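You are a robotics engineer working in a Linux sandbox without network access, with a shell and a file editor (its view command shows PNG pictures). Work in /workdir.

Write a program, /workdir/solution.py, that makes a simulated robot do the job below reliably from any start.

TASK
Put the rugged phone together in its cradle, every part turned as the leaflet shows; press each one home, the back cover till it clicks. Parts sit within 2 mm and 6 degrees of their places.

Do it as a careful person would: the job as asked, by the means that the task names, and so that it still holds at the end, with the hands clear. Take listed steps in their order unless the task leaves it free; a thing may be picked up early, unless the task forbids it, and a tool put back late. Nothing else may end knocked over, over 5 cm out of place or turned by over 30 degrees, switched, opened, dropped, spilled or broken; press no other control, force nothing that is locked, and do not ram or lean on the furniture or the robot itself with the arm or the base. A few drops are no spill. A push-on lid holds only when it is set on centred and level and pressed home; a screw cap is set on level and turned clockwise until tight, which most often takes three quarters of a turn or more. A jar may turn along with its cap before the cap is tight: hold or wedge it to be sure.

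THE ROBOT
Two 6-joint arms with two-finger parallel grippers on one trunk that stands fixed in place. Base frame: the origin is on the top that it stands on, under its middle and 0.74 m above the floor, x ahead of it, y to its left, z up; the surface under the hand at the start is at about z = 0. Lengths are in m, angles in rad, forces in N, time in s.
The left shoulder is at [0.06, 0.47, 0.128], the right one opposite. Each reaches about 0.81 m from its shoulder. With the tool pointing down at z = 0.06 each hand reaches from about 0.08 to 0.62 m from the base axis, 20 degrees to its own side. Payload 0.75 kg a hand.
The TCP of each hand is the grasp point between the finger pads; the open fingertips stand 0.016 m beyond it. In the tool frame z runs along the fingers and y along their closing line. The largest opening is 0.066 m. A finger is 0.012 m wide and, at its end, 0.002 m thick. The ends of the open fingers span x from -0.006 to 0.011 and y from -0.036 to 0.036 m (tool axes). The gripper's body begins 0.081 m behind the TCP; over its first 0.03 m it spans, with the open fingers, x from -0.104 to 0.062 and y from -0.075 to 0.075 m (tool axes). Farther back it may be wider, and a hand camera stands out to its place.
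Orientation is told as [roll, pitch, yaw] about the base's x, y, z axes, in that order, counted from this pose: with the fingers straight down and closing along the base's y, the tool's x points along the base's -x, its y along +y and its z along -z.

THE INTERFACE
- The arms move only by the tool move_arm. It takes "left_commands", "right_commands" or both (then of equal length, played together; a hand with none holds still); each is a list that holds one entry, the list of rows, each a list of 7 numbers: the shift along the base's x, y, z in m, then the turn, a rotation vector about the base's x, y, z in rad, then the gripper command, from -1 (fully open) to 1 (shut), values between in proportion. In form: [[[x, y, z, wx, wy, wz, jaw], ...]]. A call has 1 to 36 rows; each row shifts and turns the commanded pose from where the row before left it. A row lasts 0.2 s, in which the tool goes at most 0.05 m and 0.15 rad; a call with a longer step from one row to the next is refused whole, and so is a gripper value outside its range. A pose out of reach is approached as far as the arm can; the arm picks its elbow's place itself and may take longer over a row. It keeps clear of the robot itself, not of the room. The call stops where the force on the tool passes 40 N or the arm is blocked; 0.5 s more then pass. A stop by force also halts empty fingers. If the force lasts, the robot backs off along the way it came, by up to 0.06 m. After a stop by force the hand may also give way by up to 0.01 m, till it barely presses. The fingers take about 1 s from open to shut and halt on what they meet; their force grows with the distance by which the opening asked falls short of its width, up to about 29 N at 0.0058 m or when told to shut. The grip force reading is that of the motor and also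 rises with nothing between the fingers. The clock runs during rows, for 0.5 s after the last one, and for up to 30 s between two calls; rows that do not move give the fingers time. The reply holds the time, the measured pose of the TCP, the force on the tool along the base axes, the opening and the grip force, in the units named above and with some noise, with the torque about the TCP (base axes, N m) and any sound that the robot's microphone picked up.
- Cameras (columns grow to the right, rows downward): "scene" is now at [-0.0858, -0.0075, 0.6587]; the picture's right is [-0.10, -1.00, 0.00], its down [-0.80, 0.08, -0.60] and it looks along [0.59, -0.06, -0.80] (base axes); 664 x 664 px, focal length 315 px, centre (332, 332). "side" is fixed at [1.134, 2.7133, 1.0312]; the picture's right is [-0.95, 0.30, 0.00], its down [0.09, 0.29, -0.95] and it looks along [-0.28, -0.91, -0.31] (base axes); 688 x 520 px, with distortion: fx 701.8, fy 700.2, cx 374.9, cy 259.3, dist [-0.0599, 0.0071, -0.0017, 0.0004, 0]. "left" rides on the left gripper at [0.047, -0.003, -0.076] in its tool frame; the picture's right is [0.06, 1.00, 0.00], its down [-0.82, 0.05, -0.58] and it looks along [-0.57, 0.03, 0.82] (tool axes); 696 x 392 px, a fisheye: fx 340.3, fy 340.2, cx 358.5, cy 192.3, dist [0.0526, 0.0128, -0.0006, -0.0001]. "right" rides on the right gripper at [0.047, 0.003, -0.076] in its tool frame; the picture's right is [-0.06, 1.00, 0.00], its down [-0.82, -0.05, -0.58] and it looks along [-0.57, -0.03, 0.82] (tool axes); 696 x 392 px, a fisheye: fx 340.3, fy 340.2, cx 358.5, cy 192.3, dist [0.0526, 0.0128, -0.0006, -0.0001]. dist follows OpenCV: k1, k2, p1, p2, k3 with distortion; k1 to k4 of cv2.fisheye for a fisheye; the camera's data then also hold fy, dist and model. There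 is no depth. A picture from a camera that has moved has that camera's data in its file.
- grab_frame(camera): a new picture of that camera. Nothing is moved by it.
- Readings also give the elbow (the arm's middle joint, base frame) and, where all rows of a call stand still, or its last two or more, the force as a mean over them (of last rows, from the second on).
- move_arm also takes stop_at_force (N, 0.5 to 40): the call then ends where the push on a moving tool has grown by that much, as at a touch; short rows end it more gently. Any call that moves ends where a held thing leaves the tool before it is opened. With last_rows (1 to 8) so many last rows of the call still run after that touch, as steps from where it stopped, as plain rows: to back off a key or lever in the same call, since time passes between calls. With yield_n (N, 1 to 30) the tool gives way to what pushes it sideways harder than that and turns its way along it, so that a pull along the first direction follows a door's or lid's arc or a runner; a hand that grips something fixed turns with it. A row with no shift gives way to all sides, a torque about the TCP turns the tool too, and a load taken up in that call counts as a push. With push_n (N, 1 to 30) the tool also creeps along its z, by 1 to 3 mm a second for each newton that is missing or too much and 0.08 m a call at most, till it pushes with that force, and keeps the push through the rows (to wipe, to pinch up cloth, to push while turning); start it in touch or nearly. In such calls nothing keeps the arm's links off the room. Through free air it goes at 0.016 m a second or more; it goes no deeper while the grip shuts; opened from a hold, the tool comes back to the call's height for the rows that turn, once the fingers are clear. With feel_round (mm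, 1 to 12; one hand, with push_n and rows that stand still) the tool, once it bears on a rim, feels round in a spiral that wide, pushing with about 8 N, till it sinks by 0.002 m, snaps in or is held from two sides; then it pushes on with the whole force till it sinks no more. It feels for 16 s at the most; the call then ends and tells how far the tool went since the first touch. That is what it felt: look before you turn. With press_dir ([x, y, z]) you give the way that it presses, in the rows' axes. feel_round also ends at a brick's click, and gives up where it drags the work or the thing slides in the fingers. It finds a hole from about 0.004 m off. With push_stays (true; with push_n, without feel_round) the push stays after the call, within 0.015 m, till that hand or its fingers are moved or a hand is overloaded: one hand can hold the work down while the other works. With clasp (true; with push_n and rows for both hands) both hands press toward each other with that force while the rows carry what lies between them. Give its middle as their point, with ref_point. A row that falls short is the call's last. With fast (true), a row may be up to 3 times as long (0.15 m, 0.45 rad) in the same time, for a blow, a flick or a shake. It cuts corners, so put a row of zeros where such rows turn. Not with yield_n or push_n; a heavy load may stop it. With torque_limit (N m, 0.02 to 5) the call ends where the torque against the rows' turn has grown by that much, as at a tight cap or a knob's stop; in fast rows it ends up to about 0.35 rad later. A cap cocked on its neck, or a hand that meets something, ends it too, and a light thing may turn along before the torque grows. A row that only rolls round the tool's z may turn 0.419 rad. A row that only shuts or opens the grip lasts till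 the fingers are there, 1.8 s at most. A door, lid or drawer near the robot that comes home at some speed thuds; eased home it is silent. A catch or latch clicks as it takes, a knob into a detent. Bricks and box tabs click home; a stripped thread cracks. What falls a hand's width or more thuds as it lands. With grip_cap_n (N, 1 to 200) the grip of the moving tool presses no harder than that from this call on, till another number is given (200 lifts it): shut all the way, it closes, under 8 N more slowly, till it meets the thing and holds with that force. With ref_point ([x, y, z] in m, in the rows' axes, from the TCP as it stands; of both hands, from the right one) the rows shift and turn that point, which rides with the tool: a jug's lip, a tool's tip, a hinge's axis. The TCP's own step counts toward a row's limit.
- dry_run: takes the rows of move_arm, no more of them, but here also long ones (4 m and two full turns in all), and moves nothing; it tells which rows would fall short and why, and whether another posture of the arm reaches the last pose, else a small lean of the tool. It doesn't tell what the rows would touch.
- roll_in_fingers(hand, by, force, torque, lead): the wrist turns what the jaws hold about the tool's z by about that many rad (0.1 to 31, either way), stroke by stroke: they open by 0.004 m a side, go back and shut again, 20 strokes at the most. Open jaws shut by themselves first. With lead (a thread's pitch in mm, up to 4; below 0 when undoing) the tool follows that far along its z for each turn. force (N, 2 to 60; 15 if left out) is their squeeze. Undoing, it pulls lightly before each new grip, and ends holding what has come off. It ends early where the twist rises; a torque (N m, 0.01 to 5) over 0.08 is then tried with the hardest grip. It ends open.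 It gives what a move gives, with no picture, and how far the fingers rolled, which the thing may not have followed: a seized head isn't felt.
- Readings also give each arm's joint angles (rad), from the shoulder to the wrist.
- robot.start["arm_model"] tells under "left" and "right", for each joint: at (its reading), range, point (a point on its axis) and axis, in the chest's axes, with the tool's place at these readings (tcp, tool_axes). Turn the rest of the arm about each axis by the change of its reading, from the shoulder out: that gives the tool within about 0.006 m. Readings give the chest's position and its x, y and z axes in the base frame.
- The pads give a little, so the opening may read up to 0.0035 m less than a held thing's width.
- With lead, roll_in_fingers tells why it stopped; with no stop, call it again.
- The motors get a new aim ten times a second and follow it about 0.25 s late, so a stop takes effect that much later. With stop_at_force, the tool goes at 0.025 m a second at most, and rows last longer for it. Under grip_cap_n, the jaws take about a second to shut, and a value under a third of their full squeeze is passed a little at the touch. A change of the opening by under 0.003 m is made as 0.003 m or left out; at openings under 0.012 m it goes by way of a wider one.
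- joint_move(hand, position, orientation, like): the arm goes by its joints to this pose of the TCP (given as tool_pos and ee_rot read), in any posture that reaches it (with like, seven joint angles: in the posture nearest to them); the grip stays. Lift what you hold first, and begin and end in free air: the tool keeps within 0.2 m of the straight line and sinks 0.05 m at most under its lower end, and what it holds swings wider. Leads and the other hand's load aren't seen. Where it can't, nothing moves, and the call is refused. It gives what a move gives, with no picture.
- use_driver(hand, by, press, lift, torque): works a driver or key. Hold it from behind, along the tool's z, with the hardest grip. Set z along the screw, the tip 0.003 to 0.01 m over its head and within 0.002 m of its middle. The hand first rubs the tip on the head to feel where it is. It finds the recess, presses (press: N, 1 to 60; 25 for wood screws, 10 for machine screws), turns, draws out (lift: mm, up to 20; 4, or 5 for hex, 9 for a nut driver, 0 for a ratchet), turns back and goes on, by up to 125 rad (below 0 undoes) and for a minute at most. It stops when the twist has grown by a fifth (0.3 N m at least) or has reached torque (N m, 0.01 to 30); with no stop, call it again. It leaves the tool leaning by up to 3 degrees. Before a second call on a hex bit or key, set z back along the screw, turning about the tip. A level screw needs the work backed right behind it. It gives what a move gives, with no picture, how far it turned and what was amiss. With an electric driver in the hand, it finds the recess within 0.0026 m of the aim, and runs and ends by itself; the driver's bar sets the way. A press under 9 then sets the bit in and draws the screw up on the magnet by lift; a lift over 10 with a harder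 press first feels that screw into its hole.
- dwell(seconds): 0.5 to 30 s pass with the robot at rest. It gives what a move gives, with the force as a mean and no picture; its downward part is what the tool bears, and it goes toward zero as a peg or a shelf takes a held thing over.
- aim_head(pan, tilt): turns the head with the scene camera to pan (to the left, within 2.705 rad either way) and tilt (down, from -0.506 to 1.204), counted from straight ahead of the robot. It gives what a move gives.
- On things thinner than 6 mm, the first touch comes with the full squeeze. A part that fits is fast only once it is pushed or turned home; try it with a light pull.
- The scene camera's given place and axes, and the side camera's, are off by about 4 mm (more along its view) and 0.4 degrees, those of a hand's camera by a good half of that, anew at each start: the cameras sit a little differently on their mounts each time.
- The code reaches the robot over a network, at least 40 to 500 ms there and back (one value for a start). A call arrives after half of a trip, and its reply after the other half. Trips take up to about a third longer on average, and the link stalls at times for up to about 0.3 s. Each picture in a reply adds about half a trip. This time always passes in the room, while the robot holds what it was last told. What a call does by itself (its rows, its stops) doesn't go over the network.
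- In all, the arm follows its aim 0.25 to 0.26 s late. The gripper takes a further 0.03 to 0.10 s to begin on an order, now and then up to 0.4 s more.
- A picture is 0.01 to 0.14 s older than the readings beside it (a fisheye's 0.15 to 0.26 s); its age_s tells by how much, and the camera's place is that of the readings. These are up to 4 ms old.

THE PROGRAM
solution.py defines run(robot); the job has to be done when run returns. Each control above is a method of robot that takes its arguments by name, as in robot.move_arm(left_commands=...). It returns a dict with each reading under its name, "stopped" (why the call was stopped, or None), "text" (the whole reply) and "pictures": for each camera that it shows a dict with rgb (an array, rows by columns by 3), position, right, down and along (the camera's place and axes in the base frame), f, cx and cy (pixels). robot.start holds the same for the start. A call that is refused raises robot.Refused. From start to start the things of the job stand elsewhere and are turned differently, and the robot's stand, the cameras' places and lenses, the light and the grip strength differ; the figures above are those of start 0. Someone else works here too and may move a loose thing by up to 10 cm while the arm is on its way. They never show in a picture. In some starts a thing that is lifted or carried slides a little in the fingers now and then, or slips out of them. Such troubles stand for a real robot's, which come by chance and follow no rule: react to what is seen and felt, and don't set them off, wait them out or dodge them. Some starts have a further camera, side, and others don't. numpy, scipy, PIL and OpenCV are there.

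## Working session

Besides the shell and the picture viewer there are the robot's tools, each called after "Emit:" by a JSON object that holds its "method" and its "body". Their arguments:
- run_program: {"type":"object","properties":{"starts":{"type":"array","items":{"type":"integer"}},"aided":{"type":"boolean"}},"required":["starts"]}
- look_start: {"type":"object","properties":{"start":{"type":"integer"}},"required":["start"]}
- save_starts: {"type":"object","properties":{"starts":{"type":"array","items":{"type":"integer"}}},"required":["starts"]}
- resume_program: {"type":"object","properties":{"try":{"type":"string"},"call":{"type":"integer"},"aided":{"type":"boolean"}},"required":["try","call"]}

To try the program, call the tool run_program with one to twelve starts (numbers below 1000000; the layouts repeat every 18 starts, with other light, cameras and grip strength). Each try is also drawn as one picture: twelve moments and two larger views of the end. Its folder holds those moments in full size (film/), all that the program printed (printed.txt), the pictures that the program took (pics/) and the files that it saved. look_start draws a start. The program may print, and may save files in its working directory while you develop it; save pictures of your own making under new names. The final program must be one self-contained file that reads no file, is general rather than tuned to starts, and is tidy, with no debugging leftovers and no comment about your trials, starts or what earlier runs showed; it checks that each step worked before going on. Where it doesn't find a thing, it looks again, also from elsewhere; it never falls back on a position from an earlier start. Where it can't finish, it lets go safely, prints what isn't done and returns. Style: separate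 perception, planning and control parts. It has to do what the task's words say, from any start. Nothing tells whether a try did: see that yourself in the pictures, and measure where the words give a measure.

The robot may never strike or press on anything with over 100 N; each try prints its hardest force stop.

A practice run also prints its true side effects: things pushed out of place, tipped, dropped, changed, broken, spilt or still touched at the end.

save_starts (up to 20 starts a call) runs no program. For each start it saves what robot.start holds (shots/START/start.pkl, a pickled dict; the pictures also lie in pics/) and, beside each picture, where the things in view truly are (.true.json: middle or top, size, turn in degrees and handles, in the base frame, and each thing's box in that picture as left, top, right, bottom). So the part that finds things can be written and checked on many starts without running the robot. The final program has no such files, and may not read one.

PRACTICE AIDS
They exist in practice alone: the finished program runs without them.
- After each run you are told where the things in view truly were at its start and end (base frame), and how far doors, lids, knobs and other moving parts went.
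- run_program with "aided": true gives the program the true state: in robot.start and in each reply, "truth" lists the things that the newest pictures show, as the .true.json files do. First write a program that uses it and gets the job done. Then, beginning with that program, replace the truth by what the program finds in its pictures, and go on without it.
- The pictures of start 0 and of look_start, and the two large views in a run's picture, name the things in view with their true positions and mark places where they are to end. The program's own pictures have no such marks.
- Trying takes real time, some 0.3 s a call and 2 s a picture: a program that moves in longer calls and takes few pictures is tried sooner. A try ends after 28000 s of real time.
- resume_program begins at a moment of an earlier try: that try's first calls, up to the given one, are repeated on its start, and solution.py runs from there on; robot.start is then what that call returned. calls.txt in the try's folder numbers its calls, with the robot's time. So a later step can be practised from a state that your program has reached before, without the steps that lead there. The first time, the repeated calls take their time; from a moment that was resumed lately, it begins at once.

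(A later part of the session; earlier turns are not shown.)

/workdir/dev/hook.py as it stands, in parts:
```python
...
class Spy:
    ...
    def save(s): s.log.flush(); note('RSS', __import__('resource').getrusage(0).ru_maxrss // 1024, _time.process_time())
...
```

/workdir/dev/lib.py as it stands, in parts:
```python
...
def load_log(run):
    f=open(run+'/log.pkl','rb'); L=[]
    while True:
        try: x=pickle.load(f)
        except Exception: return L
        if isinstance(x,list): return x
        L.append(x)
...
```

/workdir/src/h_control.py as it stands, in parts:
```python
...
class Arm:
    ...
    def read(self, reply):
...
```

```bash
cd /workdir && for s in 22 23 24 25; do echo == $s; grep -E "DROPPED|SETBACK|SEEK|EXC|set down" runs/026_start$s/notes.txt | grep -v "test drop" | cut -c1-190; done
```

```text
== 22
76 DROPPED main board 0.87 (array([-60.,  15.,  16.]), 'tilt', 2)
85 SEEK main board 3 0.81 [-59.91  15.24  17.77] 1.87 (array([-0.09, -0.24, -1.77,  0.28]), 'tilt', 2)
92 SEEK main board 3 0.85 [-59.96  15.2   17.38] 1.99 (array([-0.04, -0.2 , -1.38,  0.37]), 'tilt', 2)
113 set down [-95.  85.  10.]
216 DROPPED storage module 0.75 (array([-90.,  22.,  17.]), 'tilt', 4)
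225 SEEK storage module 3 0.85 [-90.02  22.45  17.58] 3.34 (array([ 0.02, -0.45, -0.58, -0.53]), 'tilt', 4)
232 SEEK storage module 3 0.75 [-89.82  22.07  17.3 ] 7.95 (array([-0.18, -0.07, -0.3 , -0.17]), 'tilt', 4)
253 set down [-110.   55.   10.]
335 DROPPED card reader 0.75 (array([-48.,  61.,  10.]), 'tilt', 0)
344 SEEK card reader 3 0.88 [-47.97  61.33   9.88] 2.65 (array([-0.03, -0.33,  0.12, -0.14]), 'tilt', 0)
351 SEEK card reader 3 0.92 [-47.97  61.16  10.13] 0.39 (array([-0.03, -0.16, -0.13, -0.03]), 'tilt', 0)
425 DROPPED shield can 0.98 (array([-49.,  23.,  19.]), 'tilt', 0)
434 SEEK shield can 3 0.75 [-48.99  23.14  19.13] 0.63 (array([-0.01, -0.14, -0.13, -0.1 ]), 'tilt', 0)
436 SETBACK shield can it is not where it was
445 SEEK shield can 3 0.76 [-48.8   23.02  19.57] 2.49 (array([-0.2 , -0.02, -0.57, -0.22]), 'tilt', 0)
463 set down [-80.  70.  10.]
578 DROPPED wide camera 0.8 (array([-122.,   19.,   10.]), 'tilt', 180)
587 SEEK wide camera 3 0.64 [-152.58   18.3    16.45] 11.76 (array([ 30.58,   0.7 ,  -6.45, 168.16]), 'tilt', 180)
594 SEEK wide camera 3 0.63 [-150.55   19.9    20.97] 1.48 (array([ 28.55,  -0.9 , -10.97, 172.44]), 'tilt', 180)
604 SETBACK wide camera it does not show clearly
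613 SEEK wide camera 3 0.61 [-150.14   19.72   21.  ] 4.04 (array([ 28.14,  -0.72, -11.  , 173.4 ]), 'tilt', 180)
628 SETBACK wide camera the fingers did not close on it
637 SEEK wide camera 3 0.64 [-224.57  -15.07   17.72] 5.26 (array([102.57,  34.07,  -7.72, 108.2 ]), 'tilt', 180)
644 SEEK wide camera 3 0.61 [-226.68  -17.85   18.16] 22.24 (array([104.68,  36.85,  -8.16, 104.43]), 'tilt', 180)
647 SETBACK wide camera it does not show clearly
647 EXC failed wide camera (array([[  -0.99,    0.1 ,    0.  , -122.  ],
650 SETBACK main camera it does not show clearly
658 SEEK main camera 3 0.55 [-223.86  -12.84   15.9 ] 12.19 (array([ 83.86,  35.84,  -5.9 , -50.04]), 'tilt', 54)
665 SEEK main camera 3 0.52 [-225.23  -18.11   14.04] 19.74 (array([ 85.23,  41.11,  -4.04, -50.47]), 'tilt', 54)
689 SEEK main camera 3 0.54 [-141.42   22.7    16.12] 33.63 (array([ 1.42,  0.3 , -6.12, 12.84]), 'tilt', 54)
696 SEEK main camera 3 0.46 [-138.71   23.69   13.19] 10.35 (array([-1.29, -0.69, -3.19, 15.11]), 'tilt', 54)
719 SEEK main camera 3 0.31 [52.07 40.31  7.77] 16.66 (array([-192.07,  -17.31,    2.23,   21.64]), 'tilt', 54)
719 SETBACK main camera it is not to be found
727 SEEK main camera 3 0.53 [-141.74   22.1    16.13] 37.42 (array([  1.74,   0.9 ,  -6.13, -73.56]), 'tilt', 54)
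751 SEEK main camera 3 0.53 [-141.     22.56   15.74] 29.98 (array([ 1.  ,  0.44, -5.74, 16.36]), 'tilt', 54)
758 SEEK main camera 3 0.51 [-140.58   23.83   14.58] 21.96 (array([ 0.58, -0.83, -4.58, 14.72]), 'tilt', 54)
781 SEEK main camera 3 0.37 [73.67 23.02  7.69] 3.24 (array([-213.67,   -0.02,    2.31,   19.32]), 'tilt', 54)
781 SETBACK main camera it is not to be found
789 SEEK main camera 3 0.54 [-141.21   21.92   16.3 ] 34.67 (array([  1.21,   1.08,  -6.3 , -73.25]), 'tilt', 54)
812 SEEK main camera 3 0.33 [51.69 39.92  8.12] 19.41 (array([-191.69,  -16.92,    1.88,   19.26]), 'tilt', 54)
836 SEEK main camera 3 0.41 [38.47 41.   10.95] 17.43 (array([-178.47,  -18.  ,   -0.95,   22.23]), 'tilt', 54)
836 SETBACK main camera it is not to be found
836 EXC failed main camera (array([[   0.95,   -0.33,    0.  , -140.  ],
856 set down [-215.   10.   10.]
890 DROPPED earpiece 0.3 (array([-171.,   -2.,   10.]), 'tilt', 0)
899 SEEK earpiece 3 0.88 [-171.18   -1.9     9.77] 1.53 (array([ 0.18, -0.1 ,  0.23, -0.15]), 'tilt', 0)
906 SEEK earpiece 3 0.93 [-171.15   -2.01    9.41] 1.63 (array([0.15, 0.01, 0.59, 0.07]), 'tilt', 0)
998 DROPPED front camera 0.38 (array([-130.,  -33.,   10.]), 'tilt', 0)
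1007 SEEK front camera 3 0.87 [-130.2   -32.77   10.27] 5.97 (array([ 0.2 , -0.23, -0.27, -0.26]), 'tilt', 0)
1014 SEEK front camera 3 0.9 [-129.73  -32.65    9.69] 1.4 (array([-0.27, -0.35,  0.31, -0.06]), 'tilt', 0)
1072 DROPPED earphone socket 0.92 (array([38.,  7., 14.]), 'tilt', 18)
1081 SEEK earphone socket 3 0.92 [39.32  6.82 15.44] 17.06 (array([ -1.32,   0.18,  -1.44, 177.5 ]), 'tilt', 18)
1088 SEEK earphone socket 3 0.93 [39.52  6.59 15.66] 18.65 (array([ -1.52,   0.41,  -1.66, 177.43]), 'tilt', 18)
1105 set down [70. 70. 10.]
1237 DROPPED charging board 0.52 (array([115.,  64.,  10.]), 'tilt', 0)
1247 SEEK charging board 3 0.81 [114.95  64.24   9.31] 0.97 (array([ 0.05, -0.24,  0.69, -0.33]), 'tilt', 0)
1254 SEEK charging board 3 0.82 [114.83  64.09   9.83] 0.89 (array([ 0.17, -0.09,  0.17, -0.35]), 'tilt', 0)
1361 DROPPED coin motor 0.86 (array([53.,  6., 14.]), 'tilt', 14)
1371 SEEK coin motor 3 0.89 [52.49  4.41 15.36] 14.59 (array([ 0.51,  1.59, -1.36, -6.07]), 'tilt', 14)
1378 SEEK coin motor 3 0.88 [52.57  4.42 15.4 ] 14.36 (array([ 0.43,  1.58, -1.4 , -5.97]), 'tilt', 14)
1407 set down [70. 70. 10.]
1494 DROPPED loudspeaker 0.58 (array([100.,  25.,  10.]), 'tilt', 46)
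1504 SEEK loudspeaker 3 0.51 [97.46 24.59 11.69] 22.63 (array([ 2.54,  0.41, -1.69,  0.05]), 'tilt', 46)
1511 SEEK loudspeaker 3 0.56 [101.78  27.18   7.67] 13.58 (array([-1.78, -2.18,  2.33,  3.65]), 'tilt', 46)
1535 SEEK loudspeaker 3 0.6 [101.77  26.     8.24] 6.26 (array([-1.77, -1.  ,  1.76,  0.01]), 'tilt', 46)
1559 SEEK loudspeaker 3 0.57 [97.36 24.27 15.34] 26.86 (array([ 2.64,  0.73, -5.34,  2.36]), 'tilt', 46)
1559 SETBACK loudspeaker it is not to be found
1567 SEEK loudspeaker 3 0.55 [96.67 23.99 13.58] 24.23 (array([ 3.33,  1.01, -3.58,  2.58]), 'tilt', 46)
1574 SEEK loudspeaker 3 0.55 [102.01  27.02   8.08] 11.97 (array([-2.01, -2.02,  1.92,  2.43]), 'tilt', 46)
1598 SEEK loudspeaker 3 0.56 [102.12  26.04   8.19] 8.48 (array([-2.12, -1.04,  1.81,  0.11]), 'tilt', 46)
1622 SEEK loudspeaker 3 0.61 [97.69 24.43 14.5 ] 37.24 (array([ 2.31,  0.57, -4.5 ,  5.21]), 'tilt', 46)
1640 set down [115.  70.  10.]
1743 DROPPED battery 0.68 (array([11., 43., 16.]), 'tilt', 4)
1753 SEEK battery 3 0.79 [11.24 42.07 17.62] 4.68 (array([-0.24,  0.93, -1.62, -0.05]), 'tilt', 4)
1760 SEEK battery 3 0.78 [11.25 42.06 17.87] 4.35 (array([-0.25,  0.94, -1.87,  0.23]), 'tilt', 4)
1779 set down [-215.  -65.   10.]
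1888 DROPPED back cover 0.45 (array([143.,  29.,  10.]), 'tilt', 5)
1898 SEEK back cover 3 0.92 [141.59  29.4   16.2 ] 5.83 (array([ 1.41, -0.4 , -6.2 ,  0.31]), 'tilt', 5)
1905 SEEK back cover 3 0.91 [141.63  29.26  16.1 ] 5.98 (array([ 1.37, -0.26, -6.1 ,  0.33]), 'tilt', 5)
1922 set down [235.  40.  10.]
1939 SETBACK back cover it lies the other way round
1948 SEEK back cover 3 0.92 [235.61  39.69   9.52] 0.09 (array([ 0.39,  0.31,  0.48, -0.  ]), 'tilt', 0)
1950 SETBACK back cover it lies the other way round
1959 SEEK back cover 3 0.92 [235.63  39.76   9.61] 0.27 (array([0.37, 0.24, 0.39, 0.  ]), 'tilt', 0)
1978 set down [235.  40.  10.]
1995 SETBACK back cover it lies the other way round
1995 EXC failed back cover (array([[  0.63,  -0.78,   0.  , 235.  ],
== 23
78 DROPPED main board 0.61 (array([-94.,  46.,  10.]), 'tilt', 10)
87 SEEK main board 3 0.81 [-93.16  46.4   15.29] 9.35 (array([-0.84, -0.4 , -5.29,  0.47]), 'tilt', 10)
94 SEEK main board 3 0.8 [-93.43  46.3   15.01] 9.26 (array([-0.57, -0.3 , -5.01,  0.45]), 'tilt', 10)
112 set down [-95.  85.  10.]
228 DROPPED storage module 0.89 (array([-64.,   0.,  16.]), 'tilt', 12)
237 SEEK storage module 3 0.88 [-63.57  -0.29  17.93] 11.53 (array([-0.43,  0.29, -1.93, -0.11]), 'tilt', 12)
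244 SEEK storage module 3 0.89 [-63.58  -0.23  18.23] 11.06 (array([-0.42,  0.23, -2.23, -0.26]), 'tilt', 12)
263 set down [-125.  -20.   10.]
364 DROPPED card reader 0.42 (array([-47.,  70.,  10.]), 'tilt', 0)
373 SEEK card reader 3 0.92 [-47.    70.29  10.1 ] 2.36 (array([ 0.  , -0.29, -0.1 ,  0.12]), 'tilt', 0)
380 SEEK card reader 3 0.92 [-47.14  70.21  10.18] 3.22 (array([ 0.14, -0.21, -0.18, -0.36]), 'tilt', 0)
439 DROPPED shield can 0.31 (array([-78., 106.,  10.]), 'tilt', 0)
448 SEEK shield can 3 0.95 [-78.23 105.8    9.96] 0.53 (array([  0.23,   0.2 ,   0.04, 179.69]), 'tilt', 0)
455 SEEK shield can 3 0.93 [-78.28 106.     9.27] 1.1 (array([  0.28,   0.  ,   0.73, 179.75]), 'tilt', 0)
515 DROPPED wide camera 0.75 (array([-108.,   20.,   10.]), 'tilt', 0)
524 SEEK wide camera 3 0.88 [-107.51   20.3     9.43] 1.74 (array([-0.49, -0.3 ,  0.57, -0.06]), 'tilt', 0)
531 SEEK wide camera 3 0.9 [-107.29   20.09    9.71] 0.4 (array([-0.71, -0.09,  0.29, -0.1 ]), 'tilt', 0)
611 DROPPED main camera 0.68 (array([-95.,  36.,  10.]), 'tilt', 90)
620 SEEK main camera 3 0.51 [-69.44   5.91  14.7 ] 22.33 (array([-25.56,  30.09,  -4.7 ,  -2.06]), 'tilt', 90)
627 SEEK main camera 3 0.5 [-71.18   3.39  13.55] 24.61 (array([-23.82,  32.61,  -3.55,  -2.74]), 'tilt', 90)
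650 SEEK main camera 3 0.33 [51.61 39.35  8.83] 25.74 (array([-146.61,   -3.35,    1.17,  -90.06]), 'tilt', 90)
674 SEEK main camera 3 0.32 [51.64 40.42  7.2 ] 22.4 (array([-146.64,   -4.42,    2.8 ,   -1.09]), 'tilt', 90)
674 SETBACK main camera it is not to be found
682 SEEK main camera 3 0.5 [-68.84   6.64  16.09] 23.97 (array([-26.16,  29.36,  -6.09,   4.05]), 'tilt', 90)
689 SEEK main camera 3 0.52 [-71.32   3.33  14.02] 23.37 (array([-23.68,  32.67,  -4.02,  -2.44]), 'tilt', 90)
712 SEEK main camera 3 0.33 [51.32 39.5   7.97] 26.78 (array([-146.32,   -3.5 ,    2.03,   -1.54]), 'tilt', 90)
736 SEEK main camera 3 0.32 [51.71 40.3   8.08] 21.35 (array([-146.71,   -4.3 ,    1.92,   -1.11]), 'tilt', 90)
736 SETBACK main camera it is not to be found
744 SEEK main camera 3 0.47 [-68.81   5.87  16.34] 22.94 (array([-26.19,  30.13,  -6.34,   2.83]), 'tilt', 90)
751 SEEK main camera 3 0.5 [-71.34   3.25  13.15] 25.73 (array([-23.66,  32.75,  -3.15,  -3.1 ]), 'tilt', 90)
774 SEEK main camera 3 0.27 [51.18 37.91  9.96] 31.53 (array([-146.18,   -1.91,    0.04,  -88.38]), 'tilt', 90)
798 SEEK main camera 3 0.35 [51.98 38.62 10.34] 27.52 (array([-146.98,   -2.62,   -0.34,   -2.21]), 'tilt', 90)
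798 SETBACK main camera it is not to be found
798 EXC failed main camera (array([[  1.  ,   0.03,   0.  , -95.  ],
820 DROPPED earpiece 0.96 (array([-72., -29.,  14.]), 'tilt', 90)
829 SEEK earpiece 3 0.57 [-70.98   7.42  14.54] 16.4 (array([ -1.02, -36.42,  -0.54, -85.08]), 'tilt', 90)
836 SEEK earpiece 3 0.57 [-71.53   5.34  15.94] 10.22 (array([ -0.47, -34.34,  -1.94,   1.43]), 'tilt', 90)
860 SEEK earpiece 3 0.54 [-131.33  238.86   24.21] 36.42 (array([  59.33, -267.86,  -10.21, -145.99]), 'tilt', 90)
867 SEEK earpiece 3 0.57 [-132.99  240.53   26.35] 45.33 (array([  60.99, -269.53,  -12.35, -149.11]), 'tilt', 90)
890 SEEK earpiece 3 0.39 [ 55.15 -16.74   9.2 ] 2.72 (array([-127.15,  -12.26,    4.8 ,   -0.59]), 'tilt', 90)
890 SETBACK earpiece it is not to be found
898 SEEK earpiece 3 0.58 [-70.57   6.98  15.33] 15.97 (array([ -1.43, -35.98,  -1.33, -86.24]), 'tilt', 90)
905 SEEK earpiece 3 0.54 [-71.84   5.1   16.78] 6.37 (array([ -0.16, -34.1 ,  -2.78,   2.34]), 'tilt', 90)
928 SEEK earpiece 3 0.67 [137.15  26.45  27.91] 15.75 (array([-209.15,  -55.45,  -13.91, -153.82]), 'tilt', 90)
935 SEEK earpiece 3 0.66 [154.16  29.64  17.86] 4.13 (array([-226.16,  -58.64,   -3.86, -159.38]), 'tilt', 90)
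960 SETBACK earpiece the fingers did not get to it
969 SEEK earpiece 3 0.66 [148.21  33.87  17.1 ] 6.57 (array([-220.21,  -62.87,   -3.1 , -153.4 ]), 'tilt', 90)
991 SETBACK earpiece it does not show clearly
991 EXC failed earpiece (array([[  1.,   0.,   0., -72.],
1015 DROPPED front camera 0.63 (array([-103.,  -20.,   10.]), 'tilt', 0)
1024 SEEK front camera 3 0.92 [-103.22  -20.09    9.81] 0.87 (array([0.22, 0.09, 0.19, 0.35]), 'tilt', 0)
1031 SEEK front camera 3 0.94 [-103.29  -20.32   10.03] 2.22 (array([ 0.29,  0.32, -0.03,  0.44]), 'tilt', 0)
1051 set down [-125.  -20.   10.]
1154 DROPPED earphone socket 0.73 (array([ 95., -50.,  10.]), 'tilt', 180)
1163 SEEK earphone socket 3 0.52 [ 29.46 -42.01  22.63] 10.91 (array([  65.54,   -7.99,  -12.63, -105.71]), 'tilt', 180)
1170 SEEK earphone socket 3 0.52 [ 37.37 -43.49   9.32] 0.42 (array([  57.63,   -6.51,    0.68, -105.7 ]), 'tilt', 180)
1194 SEEK earphone socket 3 0.53 [ 95.11 -49.72   9.54] 1.07 (array([  -0.11,   -0.28,    0.46, -179.8 ]), 'tilt', 180)
1218 SEEK earphone socket 3 0.49 [88.31 -3.43  9.56] 2.54 (array([  6.69, -46.57,   0.44, -14.89]), 'tilt', 180)
1225 SEEK earphone socket 3 0.55 [88.59 18.65 10.41] 0.83 (array([  6.41, -68.65,  -0.41, -16.97]), 'tilt', 180)
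1225 SETBACK earphone socket it is not to be found
1233 SEEK earphone socket 3 0.47 [ 94.79 -52.1   11.44] 11.39 (array([  0.21,   2.1 ,  -1.44, -87.8 ]), 'tilt', 180)
1240 SEEK earphone socket 3 0.54 [ 95.15 -49.77  10.01] 1.26 (array([  -0.15,   -0.23,   -0.01, -179.9 ]), 'tilt', 180)
1264 SEEK earphone socket 3 0.54 [ 95.29 -49.59   9.49] 1.55 (array([  -0.29,   -0.41,    0.51, -179.84]), 'tilt', 180)
1288 SEEK earphone socket 3 0.48 [ 94.45 -51.22  12.11] 0.37 (array([  0.55,   1.22,  -2.11, -90.11]), 'tilt', 180)
1288 SETBACK earphone socket it is not to be found
1296 SEEK earphone socket 3 0.5 [ 96.16 -51.07   9.8 ] 3.16 (array([ -1.16,   1.07,   0.2 , -89.76]), 'tilt', 180)
1303 SEEK earphone socket 3 0.53 [ 95.06 -49.72   9.95] 0.87 (array([ -0.06,  -0.28,   0.05, 180.  ]), 'tilt', 180)
1327 SEEK earphone socket 3 0.54 [ 95.17 -49.83   9.89] 0.91 (array([  -0.17,   -0.17,    0.11, -179.94]), 'tilt', 180)
1351 SEEK earphone socket 3 0.54 [ 95.2  -49.85   9.83] 1.95 (array([  -0.2 ,   -0.15,    0.17, -179.87]), 'tilt', 180)
1351 SETBACK earphone socket it is not to be found
1351 EXC failed earphone socket (array([[  0.96,   0.28,   0.  ,  95.  ],
1371 DROPPED charging board 0.44 (array([120.,  73.,  10.]), 'tilt', 0)
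1381 SEEK charging board 3 0.83 [120.54  72.97   9.76] 1.92 (array([-0.54,  0.03,  0.24, -0.37]), 'tilt', 0)
1388 SEEK charging board 3 0.83 [120.37  72.92  10.38] 1.21 (array([-0.37,  0.08, -0.38, -0.53]), 'tilt', 0)
1514 DROPPED coin motor 0.47 (array([75., 56., 10.]), 'tilt', 0)
1524 SEEK coin motor 3 0.95 [75.3  56.02  9.41] 1.7 (array([-0.3 , -0.02,  0.59, -7.92]), 'tilt', 0)
1531 SEEK coin motor 3 0.94 [75.27 55.93  9.59] 1.6 (array([-0.27,  0.07,  0.41, -8.05]), 'tilt', 0)
1549 set down [70. 70. 10.]
1649 DROPPED loudspeaker 0.53 (array([104.,  25.,  10.]), 'tilt', 28)
1659 SEEK loudspeaker 3 0.85 [102.11  23.62  13.97] 27.96 (array([ 1.89,  1.38, -3.97, -0.35]), 'tilt', 28)
1666 SEEK loudspeaker 3 0.88 [102.04  23.88  13.57] 28.35 (array([ 1.96,  1.12, -3.57, -0.32]), 'tilt', 28)
1685 set down [100.  70.  10.]
1807 DROPPED battery 0.56 (array([15., 58., 10.]), 'tilt', 11)
1817 SEEK battery 3 0.8 [14.74 56.83 15.61] 11.71 (array([ 0.26,  1.17, -5.61,  0.05]), 'tilt', 11)
1824 SEEK battery 3 0.74 [14.78 56.77 15.91] 11.37 (array([ 0.22,  1.23, -5.91, -0.16]), 'tilt', 11)
1844 set down [-215.  -65.   10.]
1930 DROPPED back cover 0.36 (array([189.,  33.,  10.]), 'tilt', 4)
1940 SEEK back cover 3 0.93 [188.05  32.72  14.3 ] 3.8 (array([ 0.95,  0.28, -4.3 ,  0.  ]), 'tilt', 4)
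1947 SEEK back cover 3 0.93 [188.04  32.67  14.35] 3.65 (array([ 0.96,  0.33, -4.35,  0.  ]), 'tilt', 4)
1963 set down [220.  25.  10.]
2113 SETBACK back cover it did not snap in
2124 SEEK back cover 3 0.91 [-0.2   5.88 17.59] 1.78 (array([ 0.2 ,  0.12, -2.59,  0.44]), 'tilt', 2)
2141 set down [-290.   10.   10.]
2265 SETBACK back cover it did not snap in
2274 SEEK back cover 3 0.9 [-0.6   0.36 17.29] 1.31 (array([-0.4 , -0.36, -1.29,  0.07]), 'tilt', 1)
2367 SETBACK back cover it does not lie in its pocket
2367 EXC failed back cover (array([[ 1.,  0.,  0., -0.],
== 24
77 DROPPED main board 0.95 (array([-50.,   6.,  17.]), 'tilt', 0)
86 SEEK main board 3 0.86 [-49.7    6.25  16.12] 0.29 (array([-0.3 , -0.25,  0.88,  0.01]), 'tilt', 0)
187 DROPPED storage module 0.41 (array([-154.,   75.,   10.]), 'tilt', 0)
196 SEEK storage module 3 0.9 [-153.81   75.48    9.91] 0.56 (array([-0.19, -0.48,  0.09, -0.22]), 'tilt', 0)
203 SEEK storage module 3 0.89 [-153.9    75.19   10.37] 1.76 (array([-0.1 , -0.19, -0.37, -0.53]), 'tilt', 0)
272 DROPPED card reader 0.32 (array([-46.,  80.,  10.]), 'tilt', 0)
282 SEEK card reader 3 0.91 [-46.25  79.95  10.04] 2.37 (array([ 0.25,  0.05, -0.04, -0.3 ]), 'tilt', 0)
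289 SEEK card reader 3 0.91 [-46.36  79.95  10.07] 1.61 (array([ 0.36,  0.05, -0.07, -0.35]), 'tilt', 0)
523 DROPPED shield can 0.77 (array([-57.,  45.,  10.]), 'tilt', 32)
532 SEEK shield can 3 0.57 [-71.03  22.42  12.83] 17.59 (array([ 14.03,  22.58,  -2.83, -93.91]), 'tilt', 32)
539 SEEK shield can 3 0.56 [-71.26  23.9   11.18] 12.86 (array([ 14.26,  21.1 ,  -1.18, -92.59]), 'tilt', 32)
563 SEEK shield can 3 0.72 [-493.58  -45.39   12.31] 16.77 (array([436.58,  90.39,  -2.31, -86.27]), 'tilt', 32)
570 SEEK shield can 3 0.58 [-476.28  -35.62   16.69] 10.62 (array([419.28,  80.62,  -6.69, -99.2 ]), 'tilt', 32)
594 SEEK shield can 3 0.57 [-368.1   -77.44   16.23] 3.02 (array([311.1 , 122.44,  -6.23,  -2.94]), 'tilt', 32)
601 SEEK shield can 3 0.63 [-386.07  -52.2    11.95] 30.82 (array([329.07,  97.2 ,  -1.95, -90.85]), 'tilt', 32)
617 SETBACK shield can the fingers did not close on it
626 SEEK shield can 3 0.49 [-452.62  -85.58   14.14] 9.37 (array([395.62, 130.58,  -4.14,  -3.7 ]), 'tilt', 32)
633 SEEK shield can 3 0.52 [-455.    -82.69    5.11] 11.92 (array([398.  , 127.69,   4.89, -87.02]), 'tilt', 32)
657 SEEK shield can 3 0.66 [-494.29  -46.49   10.8 ] 12.63 (array([437.29,  91.49,  -0.8 , -91.03]), 'tilt', 32)
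664 SEEK shield can 3 0.56 [-496.14  -47.46    6.95] 7.59 (array([439.14,  92.46,   3.05, -90.65]), 'tilt', 32)
688 SEEK shield can 3 0.54 [-367.42  -75.33   17.91] 14.26 (array([310.42, 120.33,  -7.91, -86.74]), 'tilt', 32)
695 SEEK shield can 3 0.56 [-372.25  -83.66    0.51] 5.98 (array([315.25, 128.66,   9.49, -91.31]), 'tilt', 32)
695 SETBACK shield can it is not to be found
703 SEEK shield can 3 0.53 [-455.34  -84.97   14.44] 5.93 (array([398.34, 129.97,  -4.44,  -1.49]), 'tilt', 32)
710 SEEK shield can 3 0.53 [-439.05  -51.32   11.45] 18.74 (array([382.05,  96.32,  -1.45,  -3.49]), 'tilt', 32)
733 SEEK shield can 3 0.58 [ 74.1  -26.4   10.54] 3.5 (array([-131.1 ,   71.4 ,   -0.54,  -90.54]), 'tilt', 32)
758 SEEK shield can 3 0.54 [-386.03  -44.17    8.95] 15.4 (array([329.03,  89.17,   1.05, -88.44]), 'tilt', 32)
765 SEEK shield can 3 0.47 [-398.27  -43.45    5.01] 1.02 (array([341.27,  88.45,   4.99, -91.96]), 'tilt', 32)
765 SETBACK shield can it is not to be found
765 EXC failed shield can (array([[  1.  ,   0.02,   0.  , -57.  ],
786 DROPPED wide camera 0.46 (array([-146.,   56.,   10.]), 'tilt', 180)
795 SEEK wide camera 3 0.62 [-149.33   19.57   21.35] 1.68 (array([  3.33,  36.43, -11.35, -37.06]), 'tilt', 180)
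802 SEEK wide camera 3 0.63 [-150.06   19.63   20.9 ] 2.43 (array([  4.06,  36.37, -10.9 , -36.88]), 'tilt', 180)
805 SETBACK wide camera it does not show clearly
813 SEEK wide camera 3 0.62 [-149.98   19.6    21.22] 0.99 (array([  3.98,  36.4 , -11.22, -36.23]), 'tilt', 180)
829 SETBACK wide camera the fingers did not close on it
838 SEEK wide camera 3 0.63 [-150.29   20.52   20.84] 1.38 (array([  4.29,  35.48, -10.84, -37.1 ]), 'tilt', 180)
847 SETBACK wide camera it does not show clearly
847 EXC failed wide camera (array([[   0.93,    0.37,    0.  , -146.  ],
868 DROPPED main camera 0.91 (array([-72.,  27.,  14.]), 'tilt', 17)
877 SEEK main camera 3 0.85 [-73.59  28.25  16.98] 17.82 (array([  1.59,  -1.25,  -2.98, -88.11]), 'tilt', 17)
896 set down [-110.   70.   10.]
970 DROPPED earpiece 0.88 (array([-106.,  -23.,   10.]), 'tilt', 180)
979 SEEK earpiece 3 0.67 [-105.18  -23.65   10.07] 2.31 (array([  -0.82,    0.65,   -0.07, -178.94]), 'tilt', 180)
986 SEEK earpiece 3 0.68 [-105.06  -23.09    9.64] 6.71 (array([  -0.94,    0.09,    0.36, -178.29]), 'tilt', 180)
1005 set down [-125.  -20.   10.]
1040 SETBACK earpiece it sits askew in the fingers
1041 set down [-80. -65.  10.]
1064 SEEK earpiece 3 0.68 [-80.02 -64.76   9.55] 3.29 (array([   0.02,   -0.24,    0.45, -179.67]), 'tilt', 180)
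1136 DROPPED front camera 0.83 (array([-121.,  -32.,   10.]), 'tilt', 0)
1145 SEEK front camera 3 0.83 [-120.97  -32.49    9.83] 2.94 (array([-0.03,  0.49,  0.17, 88.94]), 'tilt', 0)
1152 SEEK front camera 3 0.88 [-121.03  -32.02    9.97] 3.04 (array([ 0.03,  0.02,  0.03, 89.26]), 'tilt', 0)
1213 DROPPED earphone socket 0.66 (array([ 99., -31.,  10.]), 'tilt', 41)
1222 SEEK earphone socket 3 0.88 [ 98.46 -28.14  13.4 ] 39.63 (array([ 0.54, -2.86, -3.4 ,  0.44]), 'tilt', 41)
1229 SEEK earphone socket 3 0.78 [ 98.77 -29.3   11.87] 18.23 (array([ 0.23, -1.7 , -1.87,  3.62]), 'tilt', 41)
1247 set down [115. -50.  10.]
1345 DROPPED charging board 0.63 (array([105.,  52.,  10.]), 'tilt', 0)
1355 SEEK charging board 3 0.82 [104.6   51.4    9.98] 1.97 (array([0.4 , 0.6 , 0.02, 0.24]), 'tilt', 0)
1362 SEEK charging board 3 0.82 [104.83  51.64   9.4 ] 0.41 (array([0.17, 0.36, 0.6 , 0.38]), 'tilt', 0)
1441 DROPPED coin motor 0.77 (array([28., 14., 14.]), 'tilt', 180)
1451 SEEK coin motor 3 0.34 [-12.02  21.94  18.87] 14.08 (array([  40.02,   -7.94,   -4.87, -156.04]), 'tilt', 180)
1476 SEEK coin motor 3 0.77 [-71.23  25.31  16.17] 2.1 (array([  99.23,  -11.31,   -2.17, -157.99]), 'tilt', 180)
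1483 SEEK coin motor 3 0.79 [-71.28  24.95  16.07] 3.11 (array([  99.28,  -10.95,   -2.07, -157.96]), 'tilt', 180)
1513 SETBACK coin motor the fingers did not close on it
1523 SEEK coin motor 3 0.75 [-71.68  25.65  16.41] 4.96 (array([  98.68,  -10.65,   -2.41, -157.87]), 'tilt', 180)
1538 SETBACK coin motor the fingers did not close on it
1548 SEEK coin motor 3 0.75 [-71.72  24.33  15.91] 5.14 (array([  98.72,   -9.33,   -1.91, -157.87]), 'tilt', 180)
1580 SETBACK coin motor the fingers did not close on it
1580 EXC failed coin motor (array([[-0.93,  0.37,  0.  , 27.  ],
1603 DROPPED loudspeaker 0.73 (array([88., 26., 16.]), 'tilt', 4)
1613 SEEK loudspeaker 3 0.86 [87.14 26.18 17.54] 4.15 (array([ 0.86, -0.18, -1.54,  0.17]), 'tilt', 4)
1620 SEEK loudspeaker 3 0.88 [87.28 26.23 17.61] 3.69 (array([ 0.72, -0.23, -1.61,  0.22]), 'tilt', 4)
1638 set down [100.  70.  10.]
1734 DROPPED battery 0.81 (array([ 7., 24., 17.]), 'tilt', 4)
1744 SEEK battery 3 0.69 [ 6.71 23.73 20.88] 4.16 (array([ 0.29,  0.27, -3.88, -0.19]), 'tilt', 4)
1751 SEEK battery 3 0.68 [ 6.87 23.77 21.18] 5.21 (array([ 0.13,  0.23, -4.18, -0.33]), 'tilt', 4)
1753 SETBACK battery it is not where it was
1762 SEEK battery 3 0.69 [ 6.69 23.74 21.24] 4.86 (array([ 0.31,  0.26, -4.24, -0.24]), 'tilt', 4)
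1764 SETBACK battery it is not where it was
1773 SEEK battery 3 0.69 [ 6.77 23.97 20.91] 4.44 (array([ 0.23,  0.03, -3.91, -0.31]), 'tilt', 4)
1775 SETBACK battery it is not where it was
1775 EXC failed battery (array([[ 1.  ,  0.02,  0.  ,  7.  ],
1796 DROPPED back cover 0.9 (array([23.,  6., 18.]), 'tilt', 6)
1805 SEEK back cover 3 0.9 [22.71  7.39 23.46] 5.83 (array([ 0.29, -1.39, -5.46,  0.27]), 'tilt', 6)
1812 SEEK back cover 3 0.89 [22.85  7.29 23.39] 5.61 (array([ 0.15, -1.29, -5.39,  0.22]), 'tilt', 6)
1829 set down [250.  70.  10.]
1997 SETBACK back cover it sits askew in the fingers
1998 set down [220.  -5.  10.]
2027 SEEK back cover 3 0.92 [223.03  -1.61   9.51] 0.24 (array([-0.03,  0.61,  0.49,  0.46]), 'tilt', 0)
2074 SETBACK back cover it sits askew in the fingers
2075 set down [220.  -5.  10.]
2103 SEEK back cover 3 0.92 [220.29  -5.51   9.6 ] 0.41 (array([ 0.71,  0.51,  0.4 , -0.21]), 'tilt', 0)
2226 SETBACK back cover it did not go into its pocket
2226 EXC failed back cover (array([[ 1.,  0.,  0., -1.],
2227 set down [220.  -5.  10.]
== 25
78 DROPPED main board 0.93 (array([-52.,   9.,  17.]), 'tilt', 0)
87 SEEK main board 3 0.85 [-51.79   8.78  16.52] 1.07 (array([-0.21,  0.22,  0.48, -0.  ]), 'tilt', 0)
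163 DROPPED storage module 0.34 (array([-165.,   86.,   10.]), 'tilt', 0)
173 SEEK storage module 3 0.9 [-165.49   86.47    9.86] 2.59 (array([ 0.49, -0.47,  0.14,  0.21]), 'tilt', 0)
180 SEEK storage module 3 0.89 [-165.48   86.21   10.09] 0.69 (array([ 0.48, -0.21, -0.09, -0.2 ]), 'tilt', 0)
199 set down [-170.   55.   10.]
289 DROPPED card reader 0.58 (array([-46.,  46.,  15.]), 'tilt', 8)
298 SEEK card reader 3 0.9 [-45.38  46.09  17.07] 9.35 (array([-0.62, -0.09, -2.07,  0.59]), 'tilt', 8)
305 SEEK card reader 3 0.89 [-45.45  45.81  16.9 ] 8.54 (array([-0.55,  0.19, -1.9 ,  0.77]), 'tilt', 8)
335 set down [-65.  70.  10.]
433 DROPPED shield can 0.72 (array([-59.,  52.,  10.]), 'tilt', 0)
442 SEEK shield can 3 0.92 [-59.09  52.16  10.01] 0.35 (array([ 0.09, -0.16, -0.01, -0.13]), 'tilt', 0)
449 SEEK shield can 3 0.93 [-59.34  51.95  10.42] 3.39 (array([ 0.34,  0.05, -0.42, -0.44]), 'tilt', 0)
476 SETBACK shield can the fingers did not get to it
485 SEEK shield can 3 0.93 [-59.02  52.03   9.36] 0.02 (array([ 0.02, -0.03,  0.64, -0.46]), 'tilt', 0)
512 SETBACK shield can the fingers did not get to it
521 SEEK shield can 3 0.94 [-58.96  52.08   9.43] 0.54 (array([-0.04, -0.08,  0.57, -0.25]), 'tilt', 0)
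538 set down [-80.  70.  10.]
648 DROPPED wide camera 0.48 (array([-142.,   51.,   10.]), 'tilt', 180)
657 SEEK wide camera 3 0.63 [-149.63   20.04   20.77] 2.23 (array([  7.63,  30.96, -10.77, -23.3 ]), 'tilt', 180)
664 SEEK wide camera 3 0.63 [-150.21   19.77   20.81] 2.73 (array([  8.21,  31.23, -10.81, -22.32]), 'tilt', 180)
679 SETBACK wide camera the fingers did not close on it
688 SEEK wide camera 3 0.65 [-148.43   20.8    20.35] 2.56 (array([  6.43,  30.2 , -10.35, -21.63]), 'tilt', 180)
697 SETBACK wide camera it does not show clearly
706 SEEK wide camera 3 0.64 [-148.12   20.27   21.21] 1.7 (array([  6.12,  30.73, -11.21, -22.3 ]), 'tilt', 180)
709 SETBACK wide camera it does not show clearly
709 EXC failed wide camera (array([[   0.99,    0.14,    0.  , -142.  ],
729 DROPPED main camera 0.93 (array([-71.,  28.,  15.]), 'tilt', 12)
738 SEEK main camera 3 0.87 [-70.23  29.64  16.88] 13.41 (array([ -0.77,  -1.64,  -1.88, -90.01]), 'tilt', 12)
771 set down [-110.   55.   10.]
844 DROPPED earpiece 0.39 (array([-165.,  -20.,   10.]), 'tilt', 0)
853 SEEK earpiece 3 0.85 [-164.64  -20.1     9.87] 1.14 (array([-0.36,  0.1 ,  0.13, -0.42]), 'tilt', 0)
860 SEEK earpiece 3 0.93 [-164.57  -20.15    9.69] 1.61 (array([-0.43,  0.15,  0.31, -0.53]), 'tilt', 0)
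944 DROPPED front camera 0.95 (array([-74., -10.,  14.]), 'tilt', 19)
953 SEEK front camera 3 0.91 [-75.82 -10.08  16.11] 19.74 (array([ 1.82,  0.08, -2.11,  0.72]), 'tilt', 19)
973 set down [-125.  -20.   10.]
1056 DROPPED earphone socket 0.65 (array([105., -28.,  10.]), 'tilt', 0)
1065 SEEK earphone socket 3 0.94 [104.66 -27.91   9.89] 0.35 (array([ 0.34, -0.09,  0.11, -0.04]), 'tilt', 0)
1072 SEEK earphone socket 3 0.93 [104.23 -27.52  10.  ] 1.47 (array([ 0.77, -0.48, -0.  , -0.12]), 'tilt', 0)
1132 SETBACK charging board it does not show clearly
1142 SEEK charging board 3 0.84 [154.76 124.39  16.14] 1.84 (array([0.24, 0.61, 0.86, 0.03]), 'tilt', 0)
1163 DROPPED charging board 0.94 (array([74., 17., 14.]), 'tilt', 6)
1173 SEEK charging board 3 0.76 [73.67 17.12 15.99] 5.83 (array([ 0.33, -0.12, -1.99,  0.26]), 'tilt', 6)
1190 set down [130. -20.  10.]
1339 DROPPED coin motor 0.87 (array([60.,  1., 17.]), 'tilt', 0)
1349 SEEK coin motor 3 0.85 [59.7   0.85 15.94] 0.29 (array([ 0.3 ,  0.15,  1.06, -0.  ]), 'tilt', 0)
1356 SEEK coin motor 3 0.83 [59.73  0.63 16.27] 1.02 (array([0.27, 0.37, 0.73, 0.  ]), 'tilt', 0)
1462 DROPPED loudspeaker 0.98 (array([55., 16., 14.]), 'tilt', 0)
1472 SEEK loudspeaker 3 0.7 [54.89 16.06 14.19] 1.37 (array([ 0.11, -0.06, -0.19, -0.41]), 'tilt', 0)
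1506 DROPPED battery 0.43 (array([17., 74., 10.]), 'tilt', 8)
1516 SEEK battery 3 0.81 [16.63 73.24 13.45] 7.82 (array([ 0.37,  0.76, -3.45, -0.06]), 'tilt', 8)
1523 SEEK battery 3 0.8 [16.66 72.76 14.1 ] 7.44 (array([ 0.34,  1.24, -4.1 ,  0.14]), 'tilt', 8)
1543 set down [-215.  -65.   10.]
1675 DROPPED back cover 0.71 (array([ 75., -15.,  17.]), 'tilt', 2)
1686 SEEK back cover 3 0.92 [ 74.73 -14.79  19.5 ] 2.32 (array([ 0.27, -0.21, -2.5 ,  0.09]), 'tilt', 2)
1693 SEEK back cover 3 0.9 [ 74.38 -14.69  19.69] 2.34 (array([ 0.62, -0.31, -2.69,  0.06]), 'tilt', 2)
1711 set down [235.  40.  10.]
```

```bash
cd /workdir && cat dev/seekview.py dev/lib.py; ls runs/026_start22 | head -30; ls runs/026_start2*/seek*.pkl | wc -l; grep -n -E "mark|located|likeness" runs/026_start22/notes.txt | tail -22
```

```text
exec(open('dev/lib.py').read())
rows=[]
for f in sys.argv[1:]:
    vs,name,point,size,pose,tr,others=load_cp(f); c=tr[0][:3,3] if tr else pose[:3,3]
    rows.append(np.hstack([v.flatten(level_pose(c[0],c[1],17),(110,90),3.6)[0][::-1] for v in vs]))
Image.fromarray(np.vstack(rows).astype(np.uint8)).save('/tmp/s.png')
import glob,pickle,json,sys,time
note=lambda *a:None
DEG=__import__("numpy").array([1,1,1,57.3,57.3,57.3])
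for f in sorted(glob.glob('/workdir/src/[a-y]_*.py')): exec(compile(open(f).read(),f,'exec'))
from PIL import Image,ImageDraw
np.set_printoptions(suppress=True,linewidth=200,precision=2)
NAMES={'phone main board':'main board','rugged battery':'battery'}
def truth_of(things):
    T={NAMES.get(t['name'],t['name']):t for t in things}; o=T['phone frame']['centre']
    return {n:level_pose(-(t['centre'][1]-o[1])*1000,(t['centre'][0]-o[0])*1000,t['foot_top_z'][0]*1000,np.radians(t['yaw']+90)) for n,t in T.items() if 'foot_top_z' in t and 'yaw' in t}
def truth(k): return truth_of(json.load(open('/workdir/shots/%d/pics/000_scene.true.json'%k))['things'])
BY={p.name:p for p in PARTS}
import types
def load_cp(path):
    m=sys.modules['sol']=types.ModuleType('sol'); m.__dict__.update(globals())
    m.Spy=type('Spy',(),{})
    return pickle.load(open(path,'rb'))
def load_log(run):
    f=open(run+'/log.pkl','rb'); L=[]
    while True:
        try: x=pickle.load(f)
        except Exception: return L
        if isinstance(x,list): return x
        L.append(x)
def views_of(run,cp,calls=None,first=0):
    """hand views of a logged run, placed with the checkpoint's calibration"""
    job=load_cp(run+'/'+cp)[0]; L=load_log(run); A={a.name:a for a in job.arms}; out={}
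    for n,(name,kw,rep) in enumerate(L,first+1):
        if name=='move_arm':
            for a in A.values(): a.read(rep)
        elif name=='grab_frame' and kw['camera'] in A and (calls is None or n in calls):
            a=A[kw['camera']]; pose,cov=a.model.camera(a.joints)
            out[n]=(hand_view(rep['pictures'][a.name],pose,a.model.mount,a.opening),cov,a.tips,a.opening)
    return job,out
calls.txt
cp1031.pkl
cp1050.pkl
cp1069.pkl
cp1072.pkl
cp1104.pkl
cp112.pkl
cp1152.pkl
cp1205.pkl
cp1234.pkl
cp1237.pkl
cp1269.pkl
cp1315.pkl
cp1358.pkl
cp1361.pkl
cp1406.pkl
cp1439.pkl
cp1473.pkl
cp1491.pkl
cp1494.pkl
cp1559.pkl
cp159.pkl
cp1639.pkl
cp1673.pkl
cp1723.pkl
cp1740.pkl
cp1743.pkl
cp1778.pkl
cp1823.pkl
cp1865.pkl
187
1372:1905 mark 22 0.63
1377:1907 likeness 0.8
1378:1907 located 128.9 0.94 [141.47  29.25  16.47] 50.76 (array([ 1.53, -0.25, -6.47,  0.35]), 'tilt', 5)
1379:1907 mark 19 0.23
1383:1914 located 244.8 0.91 [141.57  29.23  16.45] 50.75 (array([ 1.43, -0.23, -6.45,  0.37]), 'tilt', 5)
1384:1914 mark 33 0.07
1397:1939 likeness 0.79
1398:1939 located 123.2 0.94 [235.61  39.71   9.72] 51.11 (array([ 0.39,  0.29,  0.28, -0.11]), 'tilt', 0)
1399:1939 mark 34 -0.47
1405:1948 mark 17 0.55
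1410:1950 likeness 0.8
1411:1950 located 116.3 0.93 [235.66  39.84   9.67] 51.04 (array([ 0.34,  0.16,  0.33, -0.04]), 'tilt', 0)
1412:1950 mark 23 -0.43
1418:1959 mark 22 0.45
1423:1961 likeness 0.8
1424:1961 located 130.5 0.99 [235.6   39.95   9.76] 50.94 (array([0.4 , 0.05, 0.24, 0.06]), 'tilt', 0)
1425:1961 mark 0 0.0
1429:1968 located 248.7 0.93 [235.66  39.8    9.79] 50.9 (array([0.34, 0.2 , 0.21, 0.1 ]), 'tilt', 0)
1430:1968 mark 0 0.0
1442:1995 likeness 0.8
1443:1995 located 123.2 0.95 [235.06  39.99   9.76] 50.79 (array([-0.06,  0.01,  0.24,  0.21]), 'tilt', 0)
1444:1995 mark 34 -0.43
```

```bash
cd /workdir && python3 dev/seekview.py runs/026_start22/seek0587.pkl runs/026_start23/seek1194.pkl runs/026_start24/seek0979.pkl runs/026_start24/seek1451.pkl && cp /tmp/s.png /tmp/s1.png && python3 dev/seekview.py runs/026_start23/seek0620.pkl runs/026_start23/seek0829.pkl runs/026_start24/seek0532.pkl runs/026_start22/seek1504.pkl && cp /tmp/s.png /tmp/s2.png; python3 - <<'E'
exec(open('dev/lib.py').read())
L=load_log('runs/026_start22')
ims=[L[n-1][2]['pictures'][L[n-1][1]['camera']]['rgb'] for n in (1939,1995)]
Image.fromarray(np.hstack(ims).astype(np.uint8)).save('/tmp/c.png')
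E
```

```text
(no output)
```

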